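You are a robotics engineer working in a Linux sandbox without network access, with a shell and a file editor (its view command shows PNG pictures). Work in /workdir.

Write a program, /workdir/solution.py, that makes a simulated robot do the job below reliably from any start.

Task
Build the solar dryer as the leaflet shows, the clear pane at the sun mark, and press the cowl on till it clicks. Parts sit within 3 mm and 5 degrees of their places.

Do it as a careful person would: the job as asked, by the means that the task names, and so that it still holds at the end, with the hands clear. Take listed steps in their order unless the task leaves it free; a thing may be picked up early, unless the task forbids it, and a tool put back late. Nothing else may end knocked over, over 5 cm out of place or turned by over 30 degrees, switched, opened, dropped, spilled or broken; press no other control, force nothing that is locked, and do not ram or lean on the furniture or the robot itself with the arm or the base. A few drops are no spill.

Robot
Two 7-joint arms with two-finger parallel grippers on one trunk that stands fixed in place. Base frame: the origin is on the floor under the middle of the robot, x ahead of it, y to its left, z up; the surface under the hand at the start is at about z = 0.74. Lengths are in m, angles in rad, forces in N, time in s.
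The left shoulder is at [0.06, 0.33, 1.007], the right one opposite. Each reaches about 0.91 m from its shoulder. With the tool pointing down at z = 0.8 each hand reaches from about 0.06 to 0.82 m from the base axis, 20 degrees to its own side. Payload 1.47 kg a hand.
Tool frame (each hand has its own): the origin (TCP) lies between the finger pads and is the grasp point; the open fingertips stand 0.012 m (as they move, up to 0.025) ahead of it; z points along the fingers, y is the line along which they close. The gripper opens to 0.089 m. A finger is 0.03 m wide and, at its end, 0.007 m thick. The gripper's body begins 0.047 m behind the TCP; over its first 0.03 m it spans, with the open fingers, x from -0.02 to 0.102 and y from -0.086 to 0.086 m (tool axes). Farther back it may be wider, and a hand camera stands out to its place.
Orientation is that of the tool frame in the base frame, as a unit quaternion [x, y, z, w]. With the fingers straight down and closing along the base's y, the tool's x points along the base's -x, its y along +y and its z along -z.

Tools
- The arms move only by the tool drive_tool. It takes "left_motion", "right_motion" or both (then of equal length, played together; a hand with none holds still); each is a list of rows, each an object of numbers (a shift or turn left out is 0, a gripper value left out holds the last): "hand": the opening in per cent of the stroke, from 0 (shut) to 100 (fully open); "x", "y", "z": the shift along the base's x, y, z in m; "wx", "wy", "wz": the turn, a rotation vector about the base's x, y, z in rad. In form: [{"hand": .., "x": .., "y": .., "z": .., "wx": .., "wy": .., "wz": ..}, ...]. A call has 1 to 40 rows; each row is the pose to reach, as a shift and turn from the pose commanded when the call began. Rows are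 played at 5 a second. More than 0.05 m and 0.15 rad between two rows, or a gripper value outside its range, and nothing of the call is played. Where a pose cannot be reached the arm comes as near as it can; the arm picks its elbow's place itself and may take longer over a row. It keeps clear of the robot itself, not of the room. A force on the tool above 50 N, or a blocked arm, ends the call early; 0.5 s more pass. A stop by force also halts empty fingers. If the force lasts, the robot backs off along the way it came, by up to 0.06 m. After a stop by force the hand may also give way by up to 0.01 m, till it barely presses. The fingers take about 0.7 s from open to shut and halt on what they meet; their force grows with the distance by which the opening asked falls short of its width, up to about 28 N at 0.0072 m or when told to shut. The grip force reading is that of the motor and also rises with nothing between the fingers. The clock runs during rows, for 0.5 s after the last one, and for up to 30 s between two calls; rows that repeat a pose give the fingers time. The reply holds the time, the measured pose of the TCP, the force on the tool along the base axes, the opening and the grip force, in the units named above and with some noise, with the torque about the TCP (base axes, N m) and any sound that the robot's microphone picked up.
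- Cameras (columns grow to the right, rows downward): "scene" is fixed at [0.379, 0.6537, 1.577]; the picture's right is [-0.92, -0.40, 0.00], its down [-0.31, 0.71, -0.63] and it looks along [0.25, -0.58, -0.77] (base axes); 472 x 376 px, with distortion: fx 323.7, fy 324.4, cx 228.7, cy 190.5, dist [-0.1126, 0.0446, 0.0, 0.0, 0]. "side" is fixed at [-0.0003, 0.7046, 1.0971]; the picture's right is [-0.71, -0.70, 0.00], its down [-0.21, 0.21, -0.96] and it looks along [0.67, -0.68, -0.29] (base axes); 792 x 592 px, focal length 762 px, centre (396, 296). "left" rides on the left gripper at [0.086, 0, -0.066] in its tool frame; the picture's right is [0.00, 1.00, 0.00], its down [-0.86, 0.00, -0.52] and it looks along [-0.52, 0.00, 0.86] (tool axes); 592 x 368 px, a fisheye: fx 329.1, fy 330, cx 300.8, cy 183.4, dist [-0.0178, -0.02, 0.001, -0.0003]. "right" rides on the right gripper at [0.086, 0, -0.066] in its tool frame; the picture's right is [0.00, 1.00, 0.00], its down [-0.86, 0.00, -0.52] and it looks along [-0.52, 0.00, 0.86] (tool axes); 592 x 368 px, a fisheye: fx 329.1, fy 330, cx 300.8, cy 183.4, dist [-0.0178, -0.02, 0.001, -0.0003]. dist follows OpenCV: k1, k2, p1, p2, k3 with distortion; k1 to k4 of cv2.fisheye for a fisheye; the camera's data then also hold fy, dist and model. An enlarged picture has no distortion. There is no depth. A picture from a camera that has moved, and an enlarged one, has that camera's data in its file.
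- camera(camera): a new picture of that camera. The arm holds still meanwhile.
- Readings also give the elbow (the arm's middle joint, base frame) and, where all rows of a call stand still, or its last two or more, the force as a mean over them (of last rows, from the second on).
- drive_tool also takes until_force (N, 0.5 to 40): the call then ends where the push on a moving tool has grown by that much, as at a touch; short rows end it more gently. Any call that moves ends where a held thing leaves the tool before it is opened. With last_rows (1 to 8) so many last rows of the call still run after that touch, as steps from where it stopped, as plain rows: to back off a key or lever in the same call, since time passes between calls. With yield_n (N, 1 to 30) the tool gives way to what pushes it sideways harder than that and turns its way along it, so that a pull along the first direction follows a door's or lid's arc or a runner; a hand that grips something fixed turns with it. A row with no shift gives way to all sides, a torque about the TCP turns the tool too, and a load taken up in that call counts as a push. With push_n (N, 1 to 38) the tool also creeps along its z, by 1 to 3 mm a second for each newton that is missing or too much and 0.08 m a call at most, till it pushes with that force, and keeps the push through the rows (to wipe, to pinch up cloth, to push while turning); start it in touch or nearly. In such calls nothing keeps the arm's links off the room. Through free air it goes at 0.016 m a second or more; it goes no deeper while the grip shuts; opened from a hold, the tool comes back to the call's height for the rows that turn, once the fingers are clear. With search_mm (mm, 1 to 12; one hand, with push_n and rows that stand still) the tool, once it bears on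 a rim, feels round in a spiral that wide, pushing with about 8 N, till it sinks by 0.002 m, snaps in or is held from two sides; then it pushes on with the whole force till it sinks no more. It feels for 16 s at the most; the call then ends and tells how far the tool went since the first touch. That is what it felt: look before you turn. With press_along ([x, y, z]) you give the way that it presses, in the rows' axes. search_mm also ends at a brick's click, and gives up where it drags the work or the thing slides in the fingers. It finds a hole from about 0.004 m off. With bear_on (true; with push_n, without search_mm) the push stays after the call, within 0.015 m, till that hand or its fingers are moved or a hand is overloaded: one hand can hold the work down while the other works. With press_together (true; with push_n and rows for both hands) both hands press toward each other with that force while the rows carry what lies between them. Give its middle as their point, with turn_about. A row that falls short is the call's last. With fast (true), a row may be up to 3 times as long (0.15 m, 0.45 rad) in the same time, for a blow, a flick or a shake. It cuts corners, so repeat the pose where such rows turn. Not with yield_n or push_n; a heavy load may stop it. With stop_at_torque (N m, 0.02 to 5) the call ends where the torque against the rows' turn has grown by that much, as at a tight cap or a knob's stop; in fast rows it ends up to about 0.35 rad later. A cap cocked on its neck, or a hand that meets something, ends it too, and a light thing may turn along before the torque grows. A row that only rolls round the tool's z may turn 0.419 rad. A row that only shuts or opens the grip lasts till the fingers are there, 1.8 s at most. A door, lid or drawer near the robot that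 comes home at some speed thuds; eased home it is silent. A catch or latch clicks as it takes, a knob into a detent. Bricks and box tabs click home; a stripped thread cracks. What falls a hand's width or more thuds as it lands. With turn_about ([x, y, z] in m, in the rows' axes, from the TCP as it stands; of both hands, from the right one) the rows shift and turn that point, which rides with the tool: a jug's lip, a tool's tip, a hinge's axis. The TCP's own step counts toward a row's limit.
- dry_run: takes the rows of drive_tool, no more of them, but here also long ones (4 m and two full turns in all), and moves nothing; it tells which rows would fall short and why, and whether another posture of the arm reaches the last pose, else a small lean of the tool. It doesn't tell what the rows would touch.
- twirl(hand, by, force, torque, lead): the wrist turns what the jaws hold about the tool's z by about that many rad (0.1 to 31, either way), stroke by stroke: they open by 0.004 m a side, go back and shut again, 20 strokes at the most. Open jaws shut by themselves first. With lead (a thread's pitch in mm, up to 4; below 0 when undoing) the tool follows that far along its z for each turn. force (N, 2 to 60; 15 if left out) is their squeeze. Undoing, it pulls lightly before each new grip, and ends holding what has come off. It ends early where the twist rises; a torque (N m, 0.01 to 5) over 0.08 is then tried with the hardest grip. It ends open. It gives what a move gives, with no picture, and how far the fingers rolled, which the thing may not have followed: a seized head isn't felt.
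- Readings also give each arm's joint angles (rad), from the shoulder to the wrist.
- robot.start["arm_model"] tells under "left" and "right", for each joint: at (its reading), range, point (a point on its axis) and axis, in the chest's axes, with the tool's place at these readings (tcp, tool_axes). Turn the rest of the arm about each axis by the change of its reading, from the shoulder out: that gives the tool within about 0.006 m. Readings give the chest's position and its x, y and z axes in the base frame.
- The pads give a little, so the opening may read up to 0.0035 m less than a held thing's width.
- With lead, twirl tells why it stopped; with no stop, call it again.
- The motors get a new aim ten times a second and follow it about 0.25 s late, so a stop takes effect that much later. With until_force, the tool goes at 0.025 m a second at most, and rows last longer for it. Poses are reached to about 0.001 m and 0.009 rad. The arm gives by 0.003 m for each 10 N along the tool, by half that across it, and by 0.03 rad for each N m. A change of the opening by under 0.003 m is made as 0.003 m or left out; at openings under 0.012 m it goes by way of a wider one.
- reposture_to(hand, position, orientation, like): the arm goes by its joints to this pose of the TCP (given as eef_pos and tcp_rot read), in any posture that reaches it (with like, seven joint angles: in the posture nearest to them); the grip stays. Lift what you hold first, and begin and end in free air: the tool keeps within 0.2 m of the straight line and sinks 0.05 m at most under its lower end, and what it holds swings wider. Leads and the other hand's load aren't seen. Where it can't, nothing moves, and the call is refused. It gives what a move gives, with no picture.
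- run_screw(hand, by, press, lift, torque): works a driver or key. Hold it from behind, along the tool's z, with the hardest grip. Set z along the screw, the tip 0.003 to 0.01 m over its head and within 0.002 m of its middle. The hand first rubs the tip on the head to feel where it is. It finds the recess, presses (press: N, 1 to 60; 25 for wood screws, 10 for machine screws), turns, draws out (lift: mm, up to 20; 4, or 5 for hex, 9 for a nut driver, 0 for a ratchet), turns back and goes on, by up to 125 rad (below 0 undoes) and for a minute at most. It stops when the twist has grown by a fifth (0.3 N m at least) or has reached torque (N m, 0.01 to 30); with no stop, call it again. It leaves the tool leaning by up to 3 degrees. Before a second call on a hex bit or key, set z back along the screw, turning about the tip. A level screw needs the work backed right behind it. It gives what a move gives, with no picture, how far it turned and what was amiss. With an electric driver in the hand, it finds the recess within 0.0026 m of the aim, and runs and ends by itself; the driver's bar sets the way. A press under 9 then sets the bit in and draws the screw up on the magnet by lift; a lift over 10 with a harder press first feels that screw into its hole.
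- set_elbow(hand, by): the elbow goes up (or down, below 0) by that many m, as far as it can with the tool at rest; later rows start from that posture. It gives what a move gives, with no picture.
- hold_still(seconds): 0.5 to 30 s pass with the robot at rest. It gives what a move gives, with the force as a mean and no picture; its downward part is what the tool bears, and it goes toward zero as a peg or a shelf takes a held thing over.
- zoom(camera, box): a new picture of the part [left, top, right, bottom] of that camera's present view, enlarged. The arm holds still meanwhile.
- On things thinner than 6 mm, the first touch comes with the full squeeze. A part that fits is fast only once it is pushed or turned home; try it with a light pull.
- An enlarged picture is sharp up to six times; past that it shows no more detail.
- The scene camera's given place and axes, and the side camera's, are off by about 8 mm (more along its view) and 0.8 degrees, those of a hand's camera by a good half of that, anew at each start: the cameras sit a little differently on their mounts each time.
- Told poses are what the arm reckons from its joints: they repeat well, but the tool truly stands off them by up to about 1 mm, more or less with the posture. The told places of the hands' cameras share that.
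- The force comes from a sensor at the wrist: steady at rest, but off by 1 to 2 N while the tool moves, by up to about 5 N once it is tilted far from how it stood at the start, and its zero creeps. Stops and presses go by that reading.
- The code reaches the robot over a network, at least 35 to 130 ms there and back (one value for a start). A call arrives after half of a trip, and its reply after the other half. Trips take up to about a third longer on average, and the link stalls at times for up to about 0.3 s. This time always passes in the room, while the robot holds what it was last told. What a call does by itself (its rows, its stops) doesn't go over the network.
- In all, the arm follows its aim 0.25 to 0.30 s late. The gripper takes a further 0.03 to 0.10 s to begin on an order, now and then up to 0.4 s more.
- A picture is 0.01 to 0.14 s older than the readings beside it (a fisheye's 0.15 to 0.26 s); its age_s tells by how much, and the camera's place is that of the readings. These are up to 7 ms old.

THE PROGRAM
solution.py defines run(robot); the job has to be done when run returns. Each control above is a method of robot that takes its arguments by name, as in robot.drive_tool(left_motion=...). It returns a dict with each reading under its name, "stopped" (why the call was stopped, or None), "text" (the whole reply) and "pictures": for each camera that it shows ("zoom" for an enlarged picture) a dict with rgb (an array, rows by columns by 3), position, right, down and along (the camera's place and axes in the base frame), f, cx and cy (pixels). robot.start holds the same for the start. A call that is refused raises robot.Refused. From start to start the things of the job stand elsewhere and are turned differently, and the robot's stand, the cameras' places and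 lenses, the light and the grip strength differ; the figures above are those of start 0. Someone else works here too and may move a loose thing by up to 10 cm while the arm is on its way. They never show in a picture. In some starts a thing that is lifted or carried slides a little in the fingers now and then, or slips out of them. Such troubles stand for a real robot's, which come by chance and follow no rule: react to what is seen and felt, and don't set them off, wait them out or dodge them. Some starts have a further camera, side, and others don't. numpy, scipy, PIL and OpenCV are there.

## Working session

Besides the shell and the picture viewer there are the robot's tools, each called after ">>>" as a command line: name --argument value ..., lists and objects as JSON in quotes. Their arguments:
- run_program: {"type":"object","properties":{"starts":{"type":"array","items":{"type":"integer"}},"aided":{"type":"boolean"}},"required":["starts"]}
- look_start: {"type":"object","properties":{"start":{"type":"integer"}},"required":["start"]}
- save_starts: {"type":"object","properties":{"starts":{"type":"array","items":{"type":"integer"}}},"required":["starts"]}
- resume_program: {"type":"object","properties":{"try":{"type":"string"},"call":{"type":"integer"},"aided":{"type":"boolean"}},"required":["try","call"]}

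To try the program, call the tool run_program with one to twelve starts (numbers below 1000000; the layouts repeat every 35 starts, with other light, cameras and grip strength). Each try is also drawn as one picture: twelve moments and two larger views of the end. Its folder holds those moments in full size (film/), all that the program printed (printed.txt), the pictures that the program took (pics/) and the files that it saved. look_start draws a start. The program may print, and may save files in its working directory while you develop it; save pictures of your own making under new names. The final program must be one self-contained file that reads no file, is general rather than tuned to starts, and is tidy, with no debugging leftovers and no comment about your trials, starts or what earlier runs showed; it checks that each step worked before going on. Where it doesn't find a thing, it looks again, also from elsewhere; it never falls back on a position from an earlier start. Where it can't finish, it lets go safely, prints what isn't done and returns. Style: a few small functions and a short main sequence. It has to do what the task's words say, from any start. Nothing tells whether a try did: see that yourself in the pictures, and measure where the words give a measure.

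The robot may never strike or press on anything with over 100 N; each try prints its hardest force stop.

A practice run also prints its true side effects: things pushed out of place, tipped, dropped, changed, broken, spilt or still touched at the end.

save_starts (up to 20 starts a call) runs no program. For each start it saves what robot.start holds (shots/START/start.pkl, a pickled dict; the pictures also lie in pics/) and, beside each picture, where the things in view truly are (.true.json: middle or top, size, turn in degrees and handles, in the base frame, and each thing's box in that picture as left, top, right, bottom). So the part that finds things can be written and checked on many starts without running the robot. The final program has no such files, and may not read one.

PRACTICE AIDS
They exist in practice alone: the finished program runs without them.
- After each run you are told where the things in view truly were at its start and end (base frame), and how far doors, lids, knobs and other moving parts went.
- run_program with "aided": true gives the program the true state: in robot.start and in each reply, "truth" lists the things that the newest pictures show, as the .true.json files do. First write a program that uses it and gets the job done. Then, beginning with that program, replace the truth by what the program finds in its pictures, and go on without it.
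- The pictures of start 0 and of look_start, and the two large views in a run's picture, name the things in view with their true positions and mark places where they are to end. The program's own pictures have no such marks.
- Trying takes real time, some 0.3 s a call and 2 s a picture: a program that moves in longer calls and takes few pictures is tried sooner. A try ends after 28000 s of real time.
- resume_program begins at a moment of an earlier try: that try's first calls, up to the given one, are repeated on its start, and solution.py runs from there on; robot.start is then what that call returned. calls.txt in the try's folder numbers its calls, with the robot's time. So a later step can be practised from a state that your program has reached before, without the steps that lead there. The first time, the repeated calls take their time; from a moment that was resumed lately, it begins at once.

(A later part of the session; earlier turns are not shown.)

```bash
cd /workdir && ls && wc -l src/* && cat src/1_core.py src/2_parts.py
```

```text
dev
pics
runs
shots
solution.py
src
start0
  143 src/1_core.py
  260 src/2_parts.py
  122 src/3_vision.py
  107 src/4_search.py
  187 src/5_arm.py
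  191 src/6_bench.py
  139 src/6_fallen.py
  288 src/7_plan.py
  586 src/8_steps.py
 2023 total
"""Builds the solar dryer in the order of its leaflet, guided by the two hand cameras and by touch."""
import contextlib
import functools
import itertools
import time
from types import SimpleNamespace

import cv2
import numpy as np
from scipy.ndimage import map_coordinates
from scipy.optimize import least_squares
from scipy.spatial import ConvexHull
from scipy.spatial.transform import Rotation

TABLE = 0.74
MM = 0.001
STROKE = 0.089
UP = np.array([0.0, 0.0, 1.0])


class Trouble(Exception):
    """A step did not work."""


# ---------------------------------------------------------------- poses (4 x 4 matrices)

def pose(p=(0, 0, 0), w=(0, 0, 0)):
    T = np.eye(4)
    T[:3, :3] = cv2.Rodrigues(np.array(w, float))[0]
    T[:3, 3] = p
    return T


def flat(x=0.0, y=0.0, z=0.0, yaw=0.0):
    return pose((x, y, z), (0, 0, np.radians(yaw)))


def tool(p, heading, tilt):
    """Fingers down, tilted toward the heading (degrees), with the camera on the upper side."""
    return flat(*p, heading) @ pose(w=(0, -np.radians(tilt), 0)) @ np.diag([1.0, -1, -1, 1])


def shifted(T, d):
    return pose(d) @ T


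def raised(T, by):
    return shifted(T, UP * by)


def backed(T, by):
    """A tool pose taken back from a grip: as steeply upward as the fingers can slide off."""
    way = UP - T[:3, 1] * T[2, 1]
    return shifted(T, by * way / np.linalg.norm(way))


def inv(T):
    return np.linalg.inv(T)


def apply(T, points):
    return np.asarray(points, float) @ T[:3, :3].T + T[:3, 3]


def turn_between(A, B):
    return Rotation.from_matrix(B[:3, :3] @ A[:3, :3].T).as_rotvec()


def turned(point, degrees):
    """A turn by this rotation vector about the point."""
    return pose(point, np.radians(degrees)) @ pose(-np.array(point))


def between(A, B, part):
    T = pose(w=turn_between(A, B) * part) @ A
    T[:3, 3] = A[:3, 3] + (B[:3, 3] - A[:3, 3]) * part
    return T


def angle(A, B):
    return np.degrees(np.linalg.norm(turn_between(A, B)))


def yaw_of(T):
    return np.degrees(np.arctan2(T[1, 0], T[0, 0]))


def heading_of(T):
    """The yaw that a tool has when it is swung down the shortest way."""
    return np.degrees(np.arctan2(T[1, 0] + T[0, 1], T[0, 0] - T[1, 1]))


def lean_of(T):
    return np.degrees(np.arccos(np.clip(T[2, 2], -1, 1)))


def distance(A, B):
    return np.linalg.norm(A[:3, 3] - B[:3, 3])


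def wrapped(degrees, period=360):
    return (degrees + period / 2) % period - period / 2


# ---------------------------------------------------------------- pictures

class View:
    """A hand camera's picture, with the lens and the place that it was taken from."""

    def __init__(self, picture, arm):
        self.lens, self.arm = picture, arm
        self.image = np.asarray(picture["rgb"], np.float32)
        self.told = pose(picture["position"])
        axes = np.array([picture["right"], picture["down"], picture["along"]]).T
        self.told[:3, :3] = Rotation.from_matrix(axes).as_matrix()
        self.hands = []

    @property
    def eye(self):
        return self.told @ self.arm.eye_error

    def project(self, points, eye=None):
        eye, lens = self.eye if eye is None else eye, self.lens
        c = (points - eye[:3, 3]) @ eye[:3, :3]
        xy = c[..., :2] / np.maximum(c[..., 2:], 1e-3)
        if lens.get("model") == "fisheye":
            r = np.linalg.norm(xy, axis=-1, keepdims=True) + 1e-9
            a = np.minimum(np.arctan(r), 1.3)
            xy = xy / r * a * np.polyval([*lens["dist"][3::-1], 1], a * a)
        return xy * [lens["f"], lens.get("fy", lens["f"])] + [lens["cx"] - 0.5, lens["cy"] - 0.5]

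    def inside(self, uv, border=3):
        return ((uv > border) & (uv < np.array(self.image.shape[1::-1]) - 1 - border)).all(-1)

    def paint(self, canvas, points, value):
        """Fills what a convex body covers in the picture."""
        if apply(inv(self.eye), points)[:, 2].min() > 0.01:
            cv2.fillConvexPoly(canvas, cv2.convexHull(self.project(points).astype(np.int32)), value)

    def sample(self, uv, image=None):
        uv = uv.astype(np.float32)
        return cv2.remap(self.image if image is None else image, uv[..., 0], uv[..., 1], cv2.INTER_LINEAR,
                         borderMode=cv2.BORDER_REPLICATE)


# ---------------------------------------------------------------- shapes (given in mm, kept in m)

def span(size):
    return (-size, size) if np.isscalar(size) else size


def box(x, y, z):
    return np.array(list(itertools.product(span(x), span(y), span(z))), float)


def drum(radius, z, x=0, y=0):
    return np.vstack([ring(radius, level, x, y, 12)[:, :3] for level in z])


def line(a, b, pitch=5):
    """Points along an edge, each with the edge's direction."""
    a, b = np.array(a, float), np.array(b, float)
    length = np.linalg.norm(b - a)
    count = int(np.clip(length / pitch, 2, 16))
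    parts = (np.arange(count)[:, None] + 0.75) / (count + 0.5)
    return np.hstack([a + (b - a) * parts, np.tile((b - a) / length, (count, 1))])


def path(corners, z, pitch=5):
    return np.vstack([line((*a, z), (*b, z), pitch) for a, b in zip(corners, corners[1:])])


def outline(x, y, z):
    (x0, x1), (y0, y1) = span(x), span(y)
    return path([(x0, y0), (x1, y0), (x1, y1), (x0, y1), (x0, y0)], z)


def uprights(x, y, z):
    return np.vstack([line((a, b, z[0]), (a, b, z[1])) for a in span(x) for b in span(y)])


def wire(x, y, z):
    return np.vstack([outline(x, y, z[0]), outline(x, y, z[1]), uprights(x, y, z)])


def ring(radius, z, x=0, y=0, count=32, arc=(0, 360)):
    a = np.radians(np.linspace(*arc, count, endpoint=False))
    return np.c_[x + radius * np.cos(a), y + radius * np.sin(a), z + 0 * a, -np.sin(a), np.cos(a), 0 * a]


def patch(x, y, z, count=4):
    return np.array(list(itertools.product(np.linspace(*span(x), count), np.linspace(*span(y), count), [z])))


class Solid:
    """A convex body: its tint, the planes that bound it and points along its edges."""

    def __init__(self, corners, tint):
        corners, self.tint = np.asarray(corners) * MM, tint
        hull = ConvexHull(corners)
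        self.planes, self.area = np.unique(hull.equations.round(6), axis=0), hull.area
        pairs = {tuple(sorted(pair)) for face in hull.simplices for pair in itertools.combinations(face, 2)}
        self.points = np.unique(np.vstack([
            np.linspace(corners[a], corners[b], 2 + int(np.linalg.norm(corners[a] - corners[b]) / 0.01))
            for a, b in pairs]).round(6), axis=0)

    def heights(self, points):
        return points @ self.planes[:, :3].T + self.planes[:, 3]

    def hides(self, points, eye, grown):
        a, b = self.heights(points) - grown, self.heights(eye) - grown
        part = a / (a - b + 1e-12)
        enters, leaves = np.where(a > 0, part, 0).max(1), np.where(b > 0, part, 1).min(1)
        return (enters < leaves) & ~((a > 0) & (b > 0)).any(1)


class Shape:
    """A kind of thing: its solids (the first `clear` hide nothing), edges, round walls and patches of colour.

    It is the same in `ways` turns about its upright (0: in all); in `alike` turns only its marks tell them apart.
    The tints are those of the first solid and of the others."""

    def __init__(self, name, solids, edges=(), drums=(), colours=(), tints=("plain",), ways=1, alike=1, marks=(),
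                 clear=0):
        self.name, self.drums, self.ways, self.alike = name, np.array(drums, float) * MM, ways, alike
        self.tints, self.solids = tints, [Solid(corners, tints[-1 if k else 0]) for k, corners in enumerate(solids)]
        self.opaque, self.middle = self.solids[clear:], np.mean(solids[0], axis=0) * MM
        self.points = np.vstack([solid.points for solid in self.solids])
        self.corners = box(*zip(self.points.min(0), self.points.max(0)))
        self.height, self.radius = self.points[:, 2].max(), np.linalg.norm(self.points, axis=1).max()
        self.bulk = np.mean(solids[clear], axis=0) * MM
        self.extent = np.linalg.norm(self.points - self.bulk, axis=1).max()
        self.edges = np.vstack([np.zeros((0, 6)), *edges, *marks]) * [MM, MM, MM, 1, 1, 1]
        self.colours = [(colour, points[:, :3] * MM) for colour, points in colours]
        self.marks = Shape(name, solids, marks) if marks else None

    def edges_from(self, eye):
        """The edges, with the outlines that the round walls have for this eye."""
        edges = [self.edges]
        for (radius, *heights), sign in itertools.product(self.drums, (1, -1)):
            a = np.arctan2(eye[1], eye[0]) + sign * np.arccos(min(1, radius / np.hypot(*eye[:2])))
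            edges.append(line(*[(radius * np.cos(a), radius * np.sin(a), z) for z in heights], 0.002))
        return np.vstack(edges)


CORNERS = [(-85, -65), (85, -65), (85, 65), (-85, 65)]
SUN, DIAL_HOLE = (0, -79), (60, -30)
SOCKETS = [((x - 12.55, x + 12.55), (y - 12.55, y + 12.55)) for x, y in CORNERS]
BASE = Shape(
    "base", [box(110, 90, (0, 22)), box(70, 58, (21, 22.3)), box(51, 29.6, (22, 26))],
    [wire(110, 90, (0, 22)), outline(70, 58, 22.6), *[outline(x, y, 22) for x, y in SOCKETS]],
    tints=("wood", "plain"), alike=2, marks=[ring(5.5, 22.2, *SUN, 24)],
    colours=[("wood", outline(103, 84, 22)), ("wood", outline(78, 66, 22)), ("dark", outline(63, 51, 22)),
             ("dark", patch(40, 30, 22)), ("!wood", outline(120, 100, 22))])
STONE = Shape(
    "stone", [box(45, 24, (0, 22))], [wire(44.7, 23.8, (0.8, 21.2))], ways=2,
    colours=[("speckled", patch(41, 20, 22, 5)), ("!speckled", outline(53, 32, 22))])
GROOVES = [line((x, y, 20), (x, y, 154), 12) for x, y in ((12, -2.8), (12, 2.8), (-2.8, 12), (2.8, 12))]
NOTCH = [(12, -2.8), (6, -2.8), (6, 2.8), (12, 2.8)]
POST = Shape(
    "post", [box(12, 12, (0, 154)), drum(3.6, (154, 166))],
    [path([(12, -2.8), (12, -12), (-12, -12), (-12, 12), (-2.8, 12)], 154), path([(12, 2.8), (12, 12), (2.8, 12)], 154),
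     uprights(12, 12, (0, 154)), outline(12, 12, 0), *GROOVES], [(3.9, 154, 163)],
    tints=("wood",), alike=4, marks=[path(NOTCH, 154, 1.3), path([(y, x) for x, y in NOTCH], 154, 1.3)],
    colours=[("wood", patch(7, 7, 154, 3)), ("wood", patch(7, 7, 84, 3))])
RUNNERS = (43.5, 88)
WALL = Shape(
    "runner wall", [box(58, 2, (0, 136)), *[box(51, (2, 22), (z - 7.5, z)) for z in RUNNERS],
                    *[box(51, (2, 11.7), (z, z + 8)) for z in RUNNERS]],
    [wire(58, 2, (0, 136)), *[line((-42, y, z + dz), (42, y, z + dz), 10) for z in RUNNERS
                              for y, dz in ((22, 0), (22, -7.5), (11.7, 0), (11.7, 8), (2, 8))]],
    colours=[("white", line((-52, 0, 136), (52, 0, 136)))], tints=("plain", "wood"))
PANEL = Shape(
    "black panel", [box(78, 2, (0, 136))], [wire(78, 2, (0, 136))], ways=2,
    colours=[("dark", line((-72, 0, 130), (72, 0, 130)))])
PANE = Shape(
    "clear pane", [box(78, 2, (0, 136)), box(72, 2.3, (122, 136))],
    [wire(72, 2.3, (122, 136)), wire(78, 2, (0, 136))[::2],
     *[line((x, y, 122), (x, y, 136), 1.2) for x in (-72, 72) for y in (-2.3, 2.3)],
     *[line((x, -2.3, 136), (x, 2.3, 136), 0.6) for x in (-72, 72)]], ways=2, clear=1,
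    colours=[("yellow", line((-68, 0, 130), (68, 0, 130)))], tints=("yellow",))
SIEVE = Shape(
    "sieve", [box(71.7, 56.2, (0, 3)), *[box(71.7, y, (0, 18)) for y in ((-56.2, -46.2), (46.2, 56.2))],
              *[box(x, 56.2, (0, 18)) for x in ((-71.7, -61.7), (61.7, 71.7))]],
    [wire(71.7, 56.2, (0, 18)), outline(61.7, 46.2, 18)], ways=2, tints=("plain", "wood"),
    colours=[("wood", outline(66.7, 51.2, 18)), ("grey", outline(50, 35, 18)), ("green", outline(84, 68, 18))])
ROOF = Shape(
    "roof", [box(110, 90, (0, 6)), drum(23, (6, 26))],
    [wire(110, 90, (0, 6)), ring(22.4, 26), ring(18.5, 26), *[ring(5.3, 6, x, y, 12) for x, y in CORNERS]],
    [(23, 6, 26)],
    [("red", outline(103, 83, 6)), ("red", outline(45, 45, 6)), ("!red", outline(118, 98, 6)),
     ("!red", ring(20, 26))], tints=("red", "plain"), alike=2, marks=[ring(8, 6.3, *DIAL_HOLE, 24)])
PIPE = Shape(
    "pipe", [drum(17, (0, 70))], [ring(17, 0), ring(17, 70), ring(13.5, 70)], [(17, 0, 70)], ways=0,
    colours=[*[("black", ring(11, z, count=8)) for z in (10, 40, 70)], ("green", ring(27, 70)), ("green", ring(27, 10))])
COWL = Shape(
    "cowl", [np.vstack([drum(25, (22.5, 30.5)), [0, 0, 41]]), drum(21, (0, 22.5))],
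    [ring(25, 30.5, count=64), ring(25, 22.5), ring(21, 0), ring(18, 0)], [(25, 22.5, 30.5), (21, 0, 11)], ways=0,
    colours=[("grey", ring(8, 36)), ("grey", ring(21, 31)), ("!grey", ring(31, 28))])
THERMOMETER = Shape(
    "thermometer", [np.vstack([drum(19, (28, 39.3)), drum(16.8, [41])]), drum(2.5, (0, 28))],
    [ring(16.8, 41), ring(2, 41, count=8), ring(19, 39.3), ring(19, 28.5)], [(19, 28.5, 39.3), (2.2, 4, 28), (2.2, 5, 27)],
    [("white", ring(6.5, 41)), ("!green", ring(15, 41)), ("!grey", ring(23.5, 39)), ("green", ring(28, 30))],
    alike=72, marks=[*[ring(radius, 41, arc=(-25, 210)) for radius in (10.7, 14)],
                     *[line(*[ring(r, 41, arc=(a, a))[0, :3] for r in (11, 13.7)], 0.6) for a in (-30, 50, 130, 210)]])
ROUND = (PIPE, COWL, THERMOMETER)
STAND = Shape(
    "stand", [box(105, 25, (0, 18))], [wire(105, 25, (0, 18))], tints=("wood",),
    colours=[("wood", outline(99, 19, 18)), ("green", outline(118, 38, 18))])
RACK = Shape(
    "rack", [box(54, 96, (0, 22))], [wire(54, 96, (0, 22))], tints=("wood",),
    colours=[("wood", patch(46, 88, 22, 6)), ("!wood", outline(66, 122, 22))])
STAND_SLOTS = [(POST, flat(x * MM, 0, 0.006)) for x in (-82.5, -27.5, 27.5, 82.5)]
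RACK_SLOTS = [(shape, flat(0, y * MM, 0.006, yaw) @ pose(w=(np.radians(lean), 0, 0))) for shape, y, yaw, lean in (
    (WALL, -71.3, 180, -3.5), (PANE, -24, 0, 1.4), (PANEL, 24, 0, 1.4), (WALL, 71.3, 0, -3.5))]


@functools.cache
def hand_shape(width):
    """The gripper at this opening, in its tool frame; its camera is left out of what hides things."""
    half = width / MM / 2
    tip = fingertip(width) / MM
    solids = [box((30, 110), 20, (-98, -62)), np.vstack([box(24, 52, (-46, -45)), box(38, 52, (-155, -90))]),
              box((-58, -33), 18, (-119, -80)), drum(42, (-270, -155))]
    for sign in ([1, 1, 1], [1, -1, 1]):
        solids += [box(16, (half, half + 7), (tip - 10, tip)) * sign,
                   box(16, (half, half + 14), (tip - 42, tip - 10)) * sign,
                   np.vstack([box(12, (half, half + 20), (tip - 42, tip - 38)),
                              box(12, (20, 58 + 0.65 * half), (tip - 95, tip - 64))]) * sign]
    return Shape("hand", solids, clear=1)


def fingertip(width):
    """How far the fingertips stand ahead of the TCP."""
    return np.sqrt(0.055 ** 2 - (width / 2 - 0.0085) ** 2) - 0.0288


class Thing:
    """A shape at a pose. It goes along with its carrier, if it has one."""

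    def __init__(self, shape, local=None, carrier=None):
        self.shape, self.carrier, self.local = shape, carrier, np.eye(4) if local is None else local
        self.origin = self.grip = self.width = None

    @property
    def pose(self):
        return self.carrier.pose @ self.local if self.carrier else self.local

    @pose.setter
    def pose(self, T):
        self.local = inv(self.carrier.pose) @ T if self.carrier else T

    @property
    def corners(self):
        return apply(self.pose, self.shape.corners)

    @property
    def middle(self):
        return apply(self.pose, self.shape.middle)

    @property
    def stands(self):
        """Whether it is upright on the table."""
        return lean_of(self.pose) < 3 and abs(self.pose[2, 3] - TABLE) < 0.003

    @property
    def lost(self):
        return self.pose[2, 3] < TABLE / 2

    def forget(self):
        self.carrier, self.local = None, np.eye(4)

    def attach(self, carrier):
        T, self.carrier = self.pose, carrier
        self.pose = T

    @property
    def root(self):
        return self.carrier.root if self.carrier else self

    def rides_on(self, other):
        return self is other or bool(self.carrier and self.carrier.rides_on(other))

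    def hides(self, points, eye, grown):
        back = inv(self.pose)
        points, eye = apply(back, points), apply(back, eye)
        return np.any([solid.hides(points, eye, grown) for solid in self.shape.opaque], axis=0)

    def covers(self, points, margin):
        """Which of these points lie over or under the thing."""
        xy, corners = apply(inv(self.pose), points)[..., :2], self.shape.corners[:, :2]
        return ((xy > corners[0] - margin) & (xy < corners[-1] + margin)).all(-1)

    def gap_to(self, points, far=0.05):
        """About how near the nearest of these points is, up to `far`."""
        points, corners = apply(inv(self.pose), points), self.shape.corners
        points = points[((points > corners[0] - far) & (points < corners[-1] + far)).all(1)]
        return min(solid.heights(points).max(1).min(initial=far) for solid in self.shape.solids)

    def gap(self, other):
        if self.shape.radius + other.shape.radius + 0.05 < distance(self.pose, other.pose):
            return 0.05
        return min(a.gap_to(apply(b.pose, b.shape.points)) for a, b in ((self, other), (other, self)))
```

```bash
cd /workdir && cat src/3_vision.py src/4_search.py src/5_arm.py
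```

```text
# ---------------------------------------------------------------- fitting a shape to the edges in pictures

def edges_in_sight(things, scene, eye):
    """The edge points of these things that nothing hides from the eye, and their directions."""
    edges = [(thing.pose, thing.shape.edges_from(apply(inv(thing.pose), eye))) for thing in things]
    points = np.vstack([apply(T, e[:, :3]) for T, e in edges])
    directions = np.vstack([e[:, 3:] @ T[:3, :3].T for T, e in edges])
    rays = (points - eye) / np.linalg.norm(points - eye, axis=1, keepdims=True)
    seen = np.abs((rays * directions).sum(1)) < 0.99
    for thing in {*things, *scene}:
        seen[seen] = ~thing.hides(points[seen], eye, -0.0003 if thing in things else 0.001)
    return points[seen], directions[seen]


def edge_profiles(view, things, scene, about, reach):
    """For each edge point in the picture: how it moves with a twist, and the contrast across it.

    Both are counted in pixels, or in steps of 0.4 mm where the pixels are finer than that."""
    points, directions = edges_in_sight(things, scene + view.hands, view.eye[:3, 3])
    uv = view.project(points)
    points, directions, uv = (a[view.inside(uv)] for a in (points, directions, uv))
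    if not len(uv):
        return np.zeros((0, 6)), np.zeros((0, 4 * reach + 1))
    slope = np.stack([view.project(points + 1e-5 * axis) - uv for axis in np.eye(3)], -1) / 1e-5
    along = np.einsum("nij,nj->ni", slope, directions)
    along /= np.linalg.norm(along, axis=1, keepdims=True)
    across = along[:, ::-1] * [-1, 1]
    slope = np.einsum("ni,nij->nj", across, slope)
    unit = np.maximum(1, 0.0004 * np.linalg.norm(slope, axis=1, keepdims=True))
    along, across, slope = along * unit, across * unit, slope / unit
    moves = np.hstack([slope @ about[:3, :3], np.cross(points - about[:3, 3], slope) @ about[:3, :3]])
    steps = np.arange(-2 * reach - 2, 2 * reach + 3)[None, :, None] / 2
    strip = np.mean([view.sample((uv + k * along)[:, None] + steps * across[:, None]) for k in range(-3, 4)], axis=0)
    contrast = np.linalg.norm(strip[:, 4:] - strip[:, :-4], axis=2)
    return moves, contrast / (2 * np.median(contrast) + 3)


def best_twist(moves, contrast, spread):
    """The twist within the spread that lays the most edge points on contrast."""
    random, reach = np.random.default_rng(0), contrast.shape[1] // 2
    strength = (contrast ** 2 / (contrast ** 2 + 4)).astype(np.float32)
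    leaders, rows = np.zeros((1, 6)), np.arange(len(moves))
    for scale in (1, 0.2, 0.07):
        twists = leaders[random.integers(len(leaders), size=3000)] + random.uniform(-scale, scale, (3000, 6)) * spread
        twists[0] = leaders[0]
        shifts = 2 * twists @ moves.T
        blur = 1 + 2 * int(0.1 * scale * np.abs(moves * spread).sum(1).mean())
        columns = np.clip(np.rint(shifts).astype(int) + reach, 0, 2 * reach)
        score = cv2.dilate(strength, np.ones((1, blur)))[rows, columns].mean(1)
        leaders = twists[np.argsort(0.01 * ((twists / spread) ** 2).sum(1) - score)[:12]]
    return leaders[0]


def nearest_edges(contrast):
    """The offset (pixels) of the nearest clear edge in each profile, and whether there is one."""
    offsets = (np.arange(1, contrast.shape[1] - 1) - contrast.shape[1] // 2) / 2
    before, here, after = contrast[:, :-2], contrast[:, 1:-1], contrast[:, 2:]
    peaks = np.where((here >= before) & (here > after), np.minimum(here, 6), 0)
    rows, best = np.arange(len(here)), np.argmax(peaks / (1 + (offsets / 1.5) ** 2), 1)
    a, b, c = before[rows, best], here[rows, best], after[rows, best]
    return offsets[best] + np.clip((a - c) / (a - 2 * b + c - 1e-9), -1, 1) / 4, peaks[rows, best] > 1.2


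def all_profiles(views, things, scene, about, reach):
    return [np.vstack(part) for part in zip(*[edge_profiles(view, things, scene, about, reach) for view in views])]


def agreement(views, things, scene):
    """About the share of the edge points in sight that lie on an edge in the pictures."""
    offsets, clear = nearest_edges(all_profiles(views, things, scene, np.eye(4), 4)[1])
    return (clear / (1 + offsets ** 4)).sum() / (len(clear) + 10)


def fit(views, thing, scene, spread, about=None, riders=False):
    """Moves the thing onto its edges, by up to the spread (mm, degrees) along the axes of `about`."""
    things = [thing] + [t for t in scene if riders and t is not thing and t.rides_on(thing)]
    spread = np.r_[np.array(spread[:3]) * MM, np.radians(spread[3:])] + 1e-6
    about = thing.pose if about is None else about
    first, twist = inv(about) @ thing.pose, np.zeros(6)

    def profiles(reach):
        thing.pose = about @ pose(twist[:3], twist[3:]) @ first
        return all_profiles(views, things, scene, about @ pose(twist[:3]), reach)

    widest = np.abs(profiles(1)[0] * spread).sum(1).max(initial=0)
    for scale in (1, 0.25):
        moves, contrast = profiles(int(np.clip(scale * widest, 3, 120)))
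        if len(moves) < 12:
            return 0.0
        twist += best_twist(moves, contrast, spread * scale)
    for slack in (1.5, 1.0, 0.6, 0.5, 0.5):
        moves, contrast = profiles(4)
        offsets, clear = nearest_edges(contrast)
        weighted = moves.T * clear / (1 + (offsets / slack) ** 2) ** 2
        prior = 4 / spread ** 2
        twist += np.linalg.solve(weighted @ moves + np.diag(prior), weighted @ offsets - prior * twist)
    thing.pose = about @ pose(twist[:3], twist[3:]) @ first
    return agreement(views, things, scene)


def likeliest(thing, poses, score):
    """Tries the thing at each pose, and leaves it as it was when the score was highest. Returns that score."""
    tried = []
    for T in poses:
        thing.pose = T
        tried.append((score(), thing.pose))
    best, thing.pose = max(tried, key=lambda each: each[0])
    return best


def turn_right_way(views, thing, scene):
    """Turns a thing to the way round that its marks show, if they show it clearly."""
    if not thing.shape.marks:
        return
    others = [other for other in scene if other is not thing]
    poses = [thing.pose @ flat(yaw=360 * k / thing.shape.alike) for k in range(thing.shape.alike)]
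    scores = [agreement(views, [Thing(thing.shape.marks, T)], others) for T in poses]
    margin = 0.04 if thing.shape is THERMOMETER and np.ptp(scores) > 0.15 else 0.2 * scores[0] + 0.08
    if max(scores) > scores[0] + margin:
        thing.pose = poses[np.argmax(scores)]


# ---------------------------------------------------------------- searching by colour

def ramp(x, zero, one):
    return np.clip((x - zero) / (one - zero), 0, 1)


def colour_maps(view):
    """How well each pixel fits each colour, judged against the green of the table, and whether a hand covers it."""
    logs = np.log(cv2.GaussianBlur(view.image, (0, 0), 0.7) + 4)
    soft = cv2.GaussianBlur(logs, (0, 0), 0.8)
    greenness = 2 * soft[..., 1] - soft[..., 0] - soft[..., 2]
    r, g, b = np.moveaxis(soft - np.median(soft[greenness > np.percentile(greenness, 85)], axis=0), -1, 0)
    light, r, b = (r + g + b) / 3, r - g, b - g
    grain = cv2.GaussianBlur(np.abs(logs - cv2.GaussianBlur(logs, (0, 0), 2.5)).mean(2), (0, 0), 2.5)
    green, plain = ramp(np.hypot(r, b), 0.17, 0.09), ramp(np.hypot(r - 0.18, b - 0.19), 0.18, 0.1)
    maps = dict(green=green, grey=plain * ramp(light, -0.35, -0.1), white=plain * ramp(light, 0.25, 0.6),
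                dark=plain * ramp(light, 0.0, -0.2), black=(1 - green) * ramp(light, -0.45, -0.7),
                speckled=plain * ramp(grain, 0.04, 0.09) * ramp(light, -0.5, -0.2),
                red=ramp(r, 0.55, 0.7) * ramp(b, -0.15, -0.05),
                wood=ramp(r - b, 0.15, 0.28) * ramp(r, 0.72, 0.6) * ramp(b, -0.65, -0.45),
                yellow=ramp(b, -0.35, -0.6), seen=np.ones_like(r))
    maps["plain"] = 1 - np.max([maps[colour] for colour in ("green", "red", "wood", "yellow")], axis=0)
    for hand in view.hands:
        for solid in hand.shape.opaque:
            view.paint(maps["seen"], apply(hand.pose, solid.points), 0)
    maps["seen"] = cv2.erode(maps["seen"], np.ones((9, 9)), borderValue=0)
    return maps


class Atlas:
    """Level cuts through what some pictures show of a part of the table."""
    CELL, RIM = 0.004, 44

    def __init__(self, views, x=(0.26, 1.02), y=(-0.76, 0.68)):
        self.views, self.maps = views, [colour_maps(view) for view in views]
        rim = self.RIM * self.CELL
        self.grid = np.stack(np.meshgrid(*[np.arange(a - rim, b + rim, self.CELL) for a, b in (x, y)], [TABLE],
                                         indexing="ij"), -1)[:, :, 0].astype(np.float32)

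    def samples(self, colour, height):
        """For each picture: how well the colour fits each cell at this height, and whether the cell is seen."""
        cuts = (view.project(self.grid + UP * height) for view in self.views)
        return np.stack([[view.sample(uv, maps[name]) for name in (colour, "seen")]
                         for view, uv, maps in zip(self.views, cuts, self.maps)], axis=1)

    def layer(self, colour, height):
        """The mean fit of a colour ("!" for its absence) over the pictures that see each cell at this height."""
        if colour[0] == "!":
            return 1 - self.layer(colour[1:], height)
        fits, seen = self.samples(colour, height)
        return ((fits * seen).sum(0) + 0.025) / (seen.sum(0) + 0.05)

    def scores(self, thing, scene):
        """How well the colours of the thing and its riders fit at each cell, and the best turn there."""
        riders = [rider for rider in {thing, *scene} if rider.rides_on(thing)]
        roofs = [rider for rider in riders if rider.shape is ROOF]
        marks = [(colour, apply(inv(thing.pose) @ rider.pose, points))
                 for rider in roofs or riders for colour, points in rider.shape.colours]
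        rows, columns = np.array(self.grid.shape[:2]) - 2 * self.RIM
        yaws = np.arange(0, 180 if len(marks) == len(thing.shape.colours) else 360, 4)
        yaws = yaws[:1] if thing.shape in ROUND else yaws
        logs, layers = np.zeros((len(yaws), rows, columns), np.float32), functools.cache(self.layer)
        for colour, points in marks:
            layer = layers(colour, round(points[:, 2].mean(), 3))
            for total, yaw in zip(logs, yaws):
                cells = np.rint(apply(flat(yaw=yaw), points[::1 + len(points) // 33])[:, :2] / self.CELL).astype(int)
                total += np.log(sum(layer[i:i + rows, j:j + columns] for i, j in cells + self.RIM) / len(cells) + 0.02)
        return np.exp(logs.max(0) / len(marks)), yaws[logs.argmax(0)]

    def search(self, thing, scene, count):
        """The best few places for the thing that no other thing takes up, each with its score."""
        scores, yaws = self.scores(thing, scene)
        places, found = self.grid[self.RIM:-self.RIM, self.RIM:-self.RIM], []
        for other in scene:
            if not other.rides_on(thing) and not other.carrier:
                scores[other.covers(places, 0.0)] = 0
        for _ in range(count):
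            cell = np.unravel_index(scores.argmax(), scores.shape)
            found.append((scores[cell], flat(*places[cell], yaws[cell])))
            scores[np.linalg.norm(places - places[cell], axis=-1) < 0.03] = 0
        return found

    def ground(self, scene):
        """Which cells are table, and how high the strange things on them may be (below 0 before the table)."""
        def bare(height):
            return self.samples("green", height).prod(0).max(0) > 0.5

        def opened(mask, size):
            return cv2.morphologyEx(mask.astype(np.uint8), cv2.MORPH_OPEN, np.ones((size, size)))

        cloth = opened(bare(0), 9)
        table = cv2.fillConvexPoly(0 * cloth, cv2.convexHull(cv2.findNonZero(cloth)), 1)
        strange = cv2.erode(table, np.ones((7, 7))) & ~bare(0)
        for thing in scene:
            strange[thing.covers(self.grid, 0.02)] = 0
        strange, heights = opened(strange, 5), np.zeros(table.shape, np.float32)
        for height in np.arange(0.02, 0.29, 0.02):
            heights[strange > 0] = height
            strange = opened(strange & ~bare(height), 3)
        before = (np.cumsum(cv2.dilate(table, np.ones((5, 5))), axis=0) == 0) & table.any(0)
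        return table > 0, np.where(before, np.float32(-0.2), cv2.dilate(heights, np.ones((5, 5))))

    def cells(self, points):
        index = np.rint((points[..., :2] - self.grid[0, 0, :2]) / self.CELL).astype(int)
        return tuple(np.moveaxis(np.clip(index, 0, np.array(self.grid.shape[:2]) - 1), -1, 0))


# ---------------------------------------------------------------- arms

class Arm:
    """One arm: its kinematics, its moves and its camera."""

    def __init__(self, robot, side):
        start = robot.start
        self.robot, self.side, self.reply = robot, side, start
        self.sign = 1 if side == "left" else -1
        model = start["arm_model"][side]
        chest = pose(start["chest position"])
        self.points = apply(chest, model["point"])
        self.axes = np.array(model["axis"]) / np.linalg.norm(model["axis"], axis=1, keepdims=True)
        self.angles, self.limits = np.array(model["at"]), np.array(model["range"])
        self.first = chest @ pose(model["tcp"], Rotation.from_matrix(np.array(model["tool_axes"]).T).as_rotvec())
        self.eye_error, self.postures = np.eye(4), {}
        self.lens_view = View(start["pictures"][side], self)
        self.mount = inv(self.first) @ self.lens_view.told
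        self.aim, self.lag, self.home = self.pose, np.zeros(3), tool((0.35, 0.52 * self.sign, 1.15), 0, 25)

    def reading(self, name):
        return np.array(self.reply[f"{self.side}_{name}"], float)

    @property
    def pose(self):
        return pose(self.reading("eef_pos"), Rotation.from_quat(self.reading("tcp_rot")).as_rotvec())

    @property
    def width(self):
        return float(self.reading("width"))

    @property
    def joints(self):
        return self.reading("joint angles")

    @property
    def load(self):
        return -self.reading("contact_force")[2]

    @property
    def root(self):
        return self

    def rides_on(self, other):
        return self is other

    def hand(self, T=None, width=None):
        width = np.clip(self.width if width is None else width, 0, STROKE)
        return Thing(hand_shape(round(width, 3)), self.pose if T is None else T)

    def heading_to(self, p):
        return np.degrees(np.arctan2(p[1] - self.points[0, 1], p[0] - self.points[0, 0]))

    def wrist_yaw(self, T):
        """The tool's heading, counted on from the arm's own without passing the wrist's stop."""
        heading = self.heading_to(T[:3, 3] - 0.247 * T[:3, 2])
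        return heading + wrapped(heading_of(T) - heading)

    def forward(self, q):
        """The tool's pose and the joints' points and axes at these joint angles."""
        T, points, axes = np.eye(4), [], []
        for point, axis, turn in zip(self.points, self.axes, q - self.angles):
            points.append(T[:3, :3] @ point + T[:3, 3])
            axes.append(T[:3, :3] @ axis)
            joint = pose(w=axis * turn)
            joint[:3, 3] = point - joint[:3, :3] @ point
            T = T @ joint
        return T @ self.first, np.array(points), np.array(axes)

    def limbs(self, q):
        """Points along the arm from the shoulder to the gripper's body."""
        T, points, axes = self.forward(q)
        joints = [*points[[0, 3, 5]], *(points[5] + np.outer([0.04, -0.04, 0], axes[5])), points[6],
                  T[:3, 3] - 0.16 * T[:3, 2]]
        return np.vstack([np.linspace(a, b, 9) for a, b in zip(joints, joints[1:])])

    def solve(self, T):
        wrist = T[:3, 3] - 0.247 * T[:3, 2]
        if not 0.25 < np.linalg.norm(wrist - self.points[0]) < 0.72 or wrist[0] + self.sign * wrist[1] < 0.1:
            return None
        heading = self.heading_to(wrist)
        q = np.radians([-self.sign * heading, 10, 0, 95, 0, 65, self.sign * (self.wrist_yaw(T) - heading)])
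        free = [0, 1, 3, 4, 5, 6]
        for _ in range(20):
            now, points, axes = self.forward(q)
            error = np.r_[T[:3, 3] - now[:3, 3], turn_between(now, T)]
            if np.abs(error).max() < 1e-3:
                play = np.minimum(q - self.limits[:, 0], self.limits[:, 1] - q).min()
                return q if play > 0.25 and q[3] > 0.68 and q[5] > 0.25 else None
            jacobian = np.hstack([np.cross(axes, now[:3, 3] - points), axes]).T
            step = np.linalg.lstsq(jacobian[:, free], error, rcond=1e-3)[0]
            q[free] += step * min(1, 0.5 / np.abs(step).max())
        return None

    def posture(self, T):
        """Joint angles that reach T with the elbow up and with some play left, or None."""
        key = (T.round(3) + 0.0).tobytes()
        if key not in self.postures:
            self.postures[key] = self.solve(T)
        return self.postures[key]

    def strain(self, *poses):
        """How awkward the worst of these poses is; infinite if one is out of reach."""
        worst = 0.0
        for T in poses:
            q = self.posture(T)
            if q is None:
                return np.inf
            worst = max(worst, 3 * max(0, 1.15 - q[3]) ** 2 + 3 * max(0, q[3] - 2.5) ** 2
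                        + 3 * max(0, 0.65 - q[5]) ** 2 + max(0, abs(q[6]) - 1.8) ** 2 / 2)
        return worst

    def move(self, T=None, width=None, step=0.04, force=None, rest=0, **options):
        """Goes straight to T, or till it feels the force. Returns whether it got there."""
        start, T = self.aim, self.aim if T is None else T
        shift, turn = T[:3, 3] - start[:3, 3], turn_between(start, T)
        count = int(max(1, np.ceil(np.linalg.norm(shift) / step), np.ceil(np.linalg.norm(turn) / 0.13)))
        if count + rest > 40:
            return (self.move(between(start, T, 0.5), width, step, force, 0, **options)
                    and self.move(T, width, step, force, rest, **options))
        rows = [dict(zip(("x", "y", "z", "wx", "wy", "wz"), (np.r_[shift, turn] * min(1, k / count)).tolist()))
                for k in range(1, count + rest + 1)]
        if width is not None:
            rows = [dict(row, hand=float(np.clip(100 * width / STROKE, 0, 100))) for row in rows]
        if force is not None:
            options["until_force"] = force
        self.reply = self.robot.drive_tool(**{f"{self.side}_motion": rows}, **options)
        self.aim = T
        if self.reply["stopped"] and shift.any():
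            self.aim = between(start, T, (self.pose[:3, 3] + self.lag - start[:3, 3]) @ shift / (shift @ shift))
        astray = distance(self.aim, self.pose) > 0.008 or angle(self.aim, self.pose) > 3
        if astray:
            self.aim = self.pose
        return not (self.reply["stopped"] or astray)

    def push(self, force):
        """Pushes along the tool with this force. Returns whether something clicked."""
        self.reply = self.robot.drive_tool(**{f"{self.side}_motion": [{"z": 0.0}] * 10}, push_n=force, yield_n=2)
        self.aim = self.pose
        return "click" in self.reply["text"] or "snap" in self.reply["text"]

    def settle(self):
        self.reply = self.robot.hold_still(seconds=0.5)

    def follow(self, T, **options):
        """As move, but makes up for the lag that steer has found."""
        return self.move(shifted(T, self.lag), **options)

    def steer(self, T, point, **options):
        """Goes to T and corrects till this point of the tool frame is where it should be."""
        for _ in range(4):
            if not self.follow(T, **options):
                return False
            miss = apply(T, point) - apply(self.pose, point)
            self.lag = np.clip(self.lag + 0.8 * miss, -0.003, 0.003)
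            if np.linalg.norm(miss[:2]) < 0.0003:
                break
        return True

    def reposture(self, T):
        """Goes to T through free air by the joints, which also brings the elbow back up."""
        q, self.lag = self.posture(T), np.zeros(3)
        if q is None:
            return False
        try:
            self.reply = self.robot.reposture_to(hand=self.side, position=T[:3, 3].tolist(), like=q.tolist(),
                                                 orientation=Rotation.from_matrix(T[:3, :3]).as_quat().tolist())
        except self.robot.Refused:
            return False
        self.aim = T if distance(T, self.pose) < 0.003 else self.pose
        return self.aim is T

    def swing(self, T):
        return self.reposture(T) or self.reposture(self.home) and self.reposture(T) or self.move(T)

    def picture(self, points=None):
        """A picture of the whole view, or one enlarged on these points, once the arm has come to rest."""
        time.sleep(0.3)
        if points is None:
            return View(self.robot.camera(camera=self.side)["pictures"][self.side], self)
        size = np.array(self.lens_view.image.shape[1::-1])
        uv = np.clip(self.lens_view.project(points, self.pose @ self.mount @ self.eye_error), 0, size)
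        middle, half = (uv.max(0) + uv.min(0)) / 2, np.maximum(np.ptp(uv, axis=0) / 2 + 12, 55)
        frame = np.r_[np.maximum(middle - half, 0), np.minimum(middle + half, size)].round().astype(int)
        return View(self.robot.zoom(camera=self.side, box=frame.tolist())["pictures"]["zoom"], self)
```

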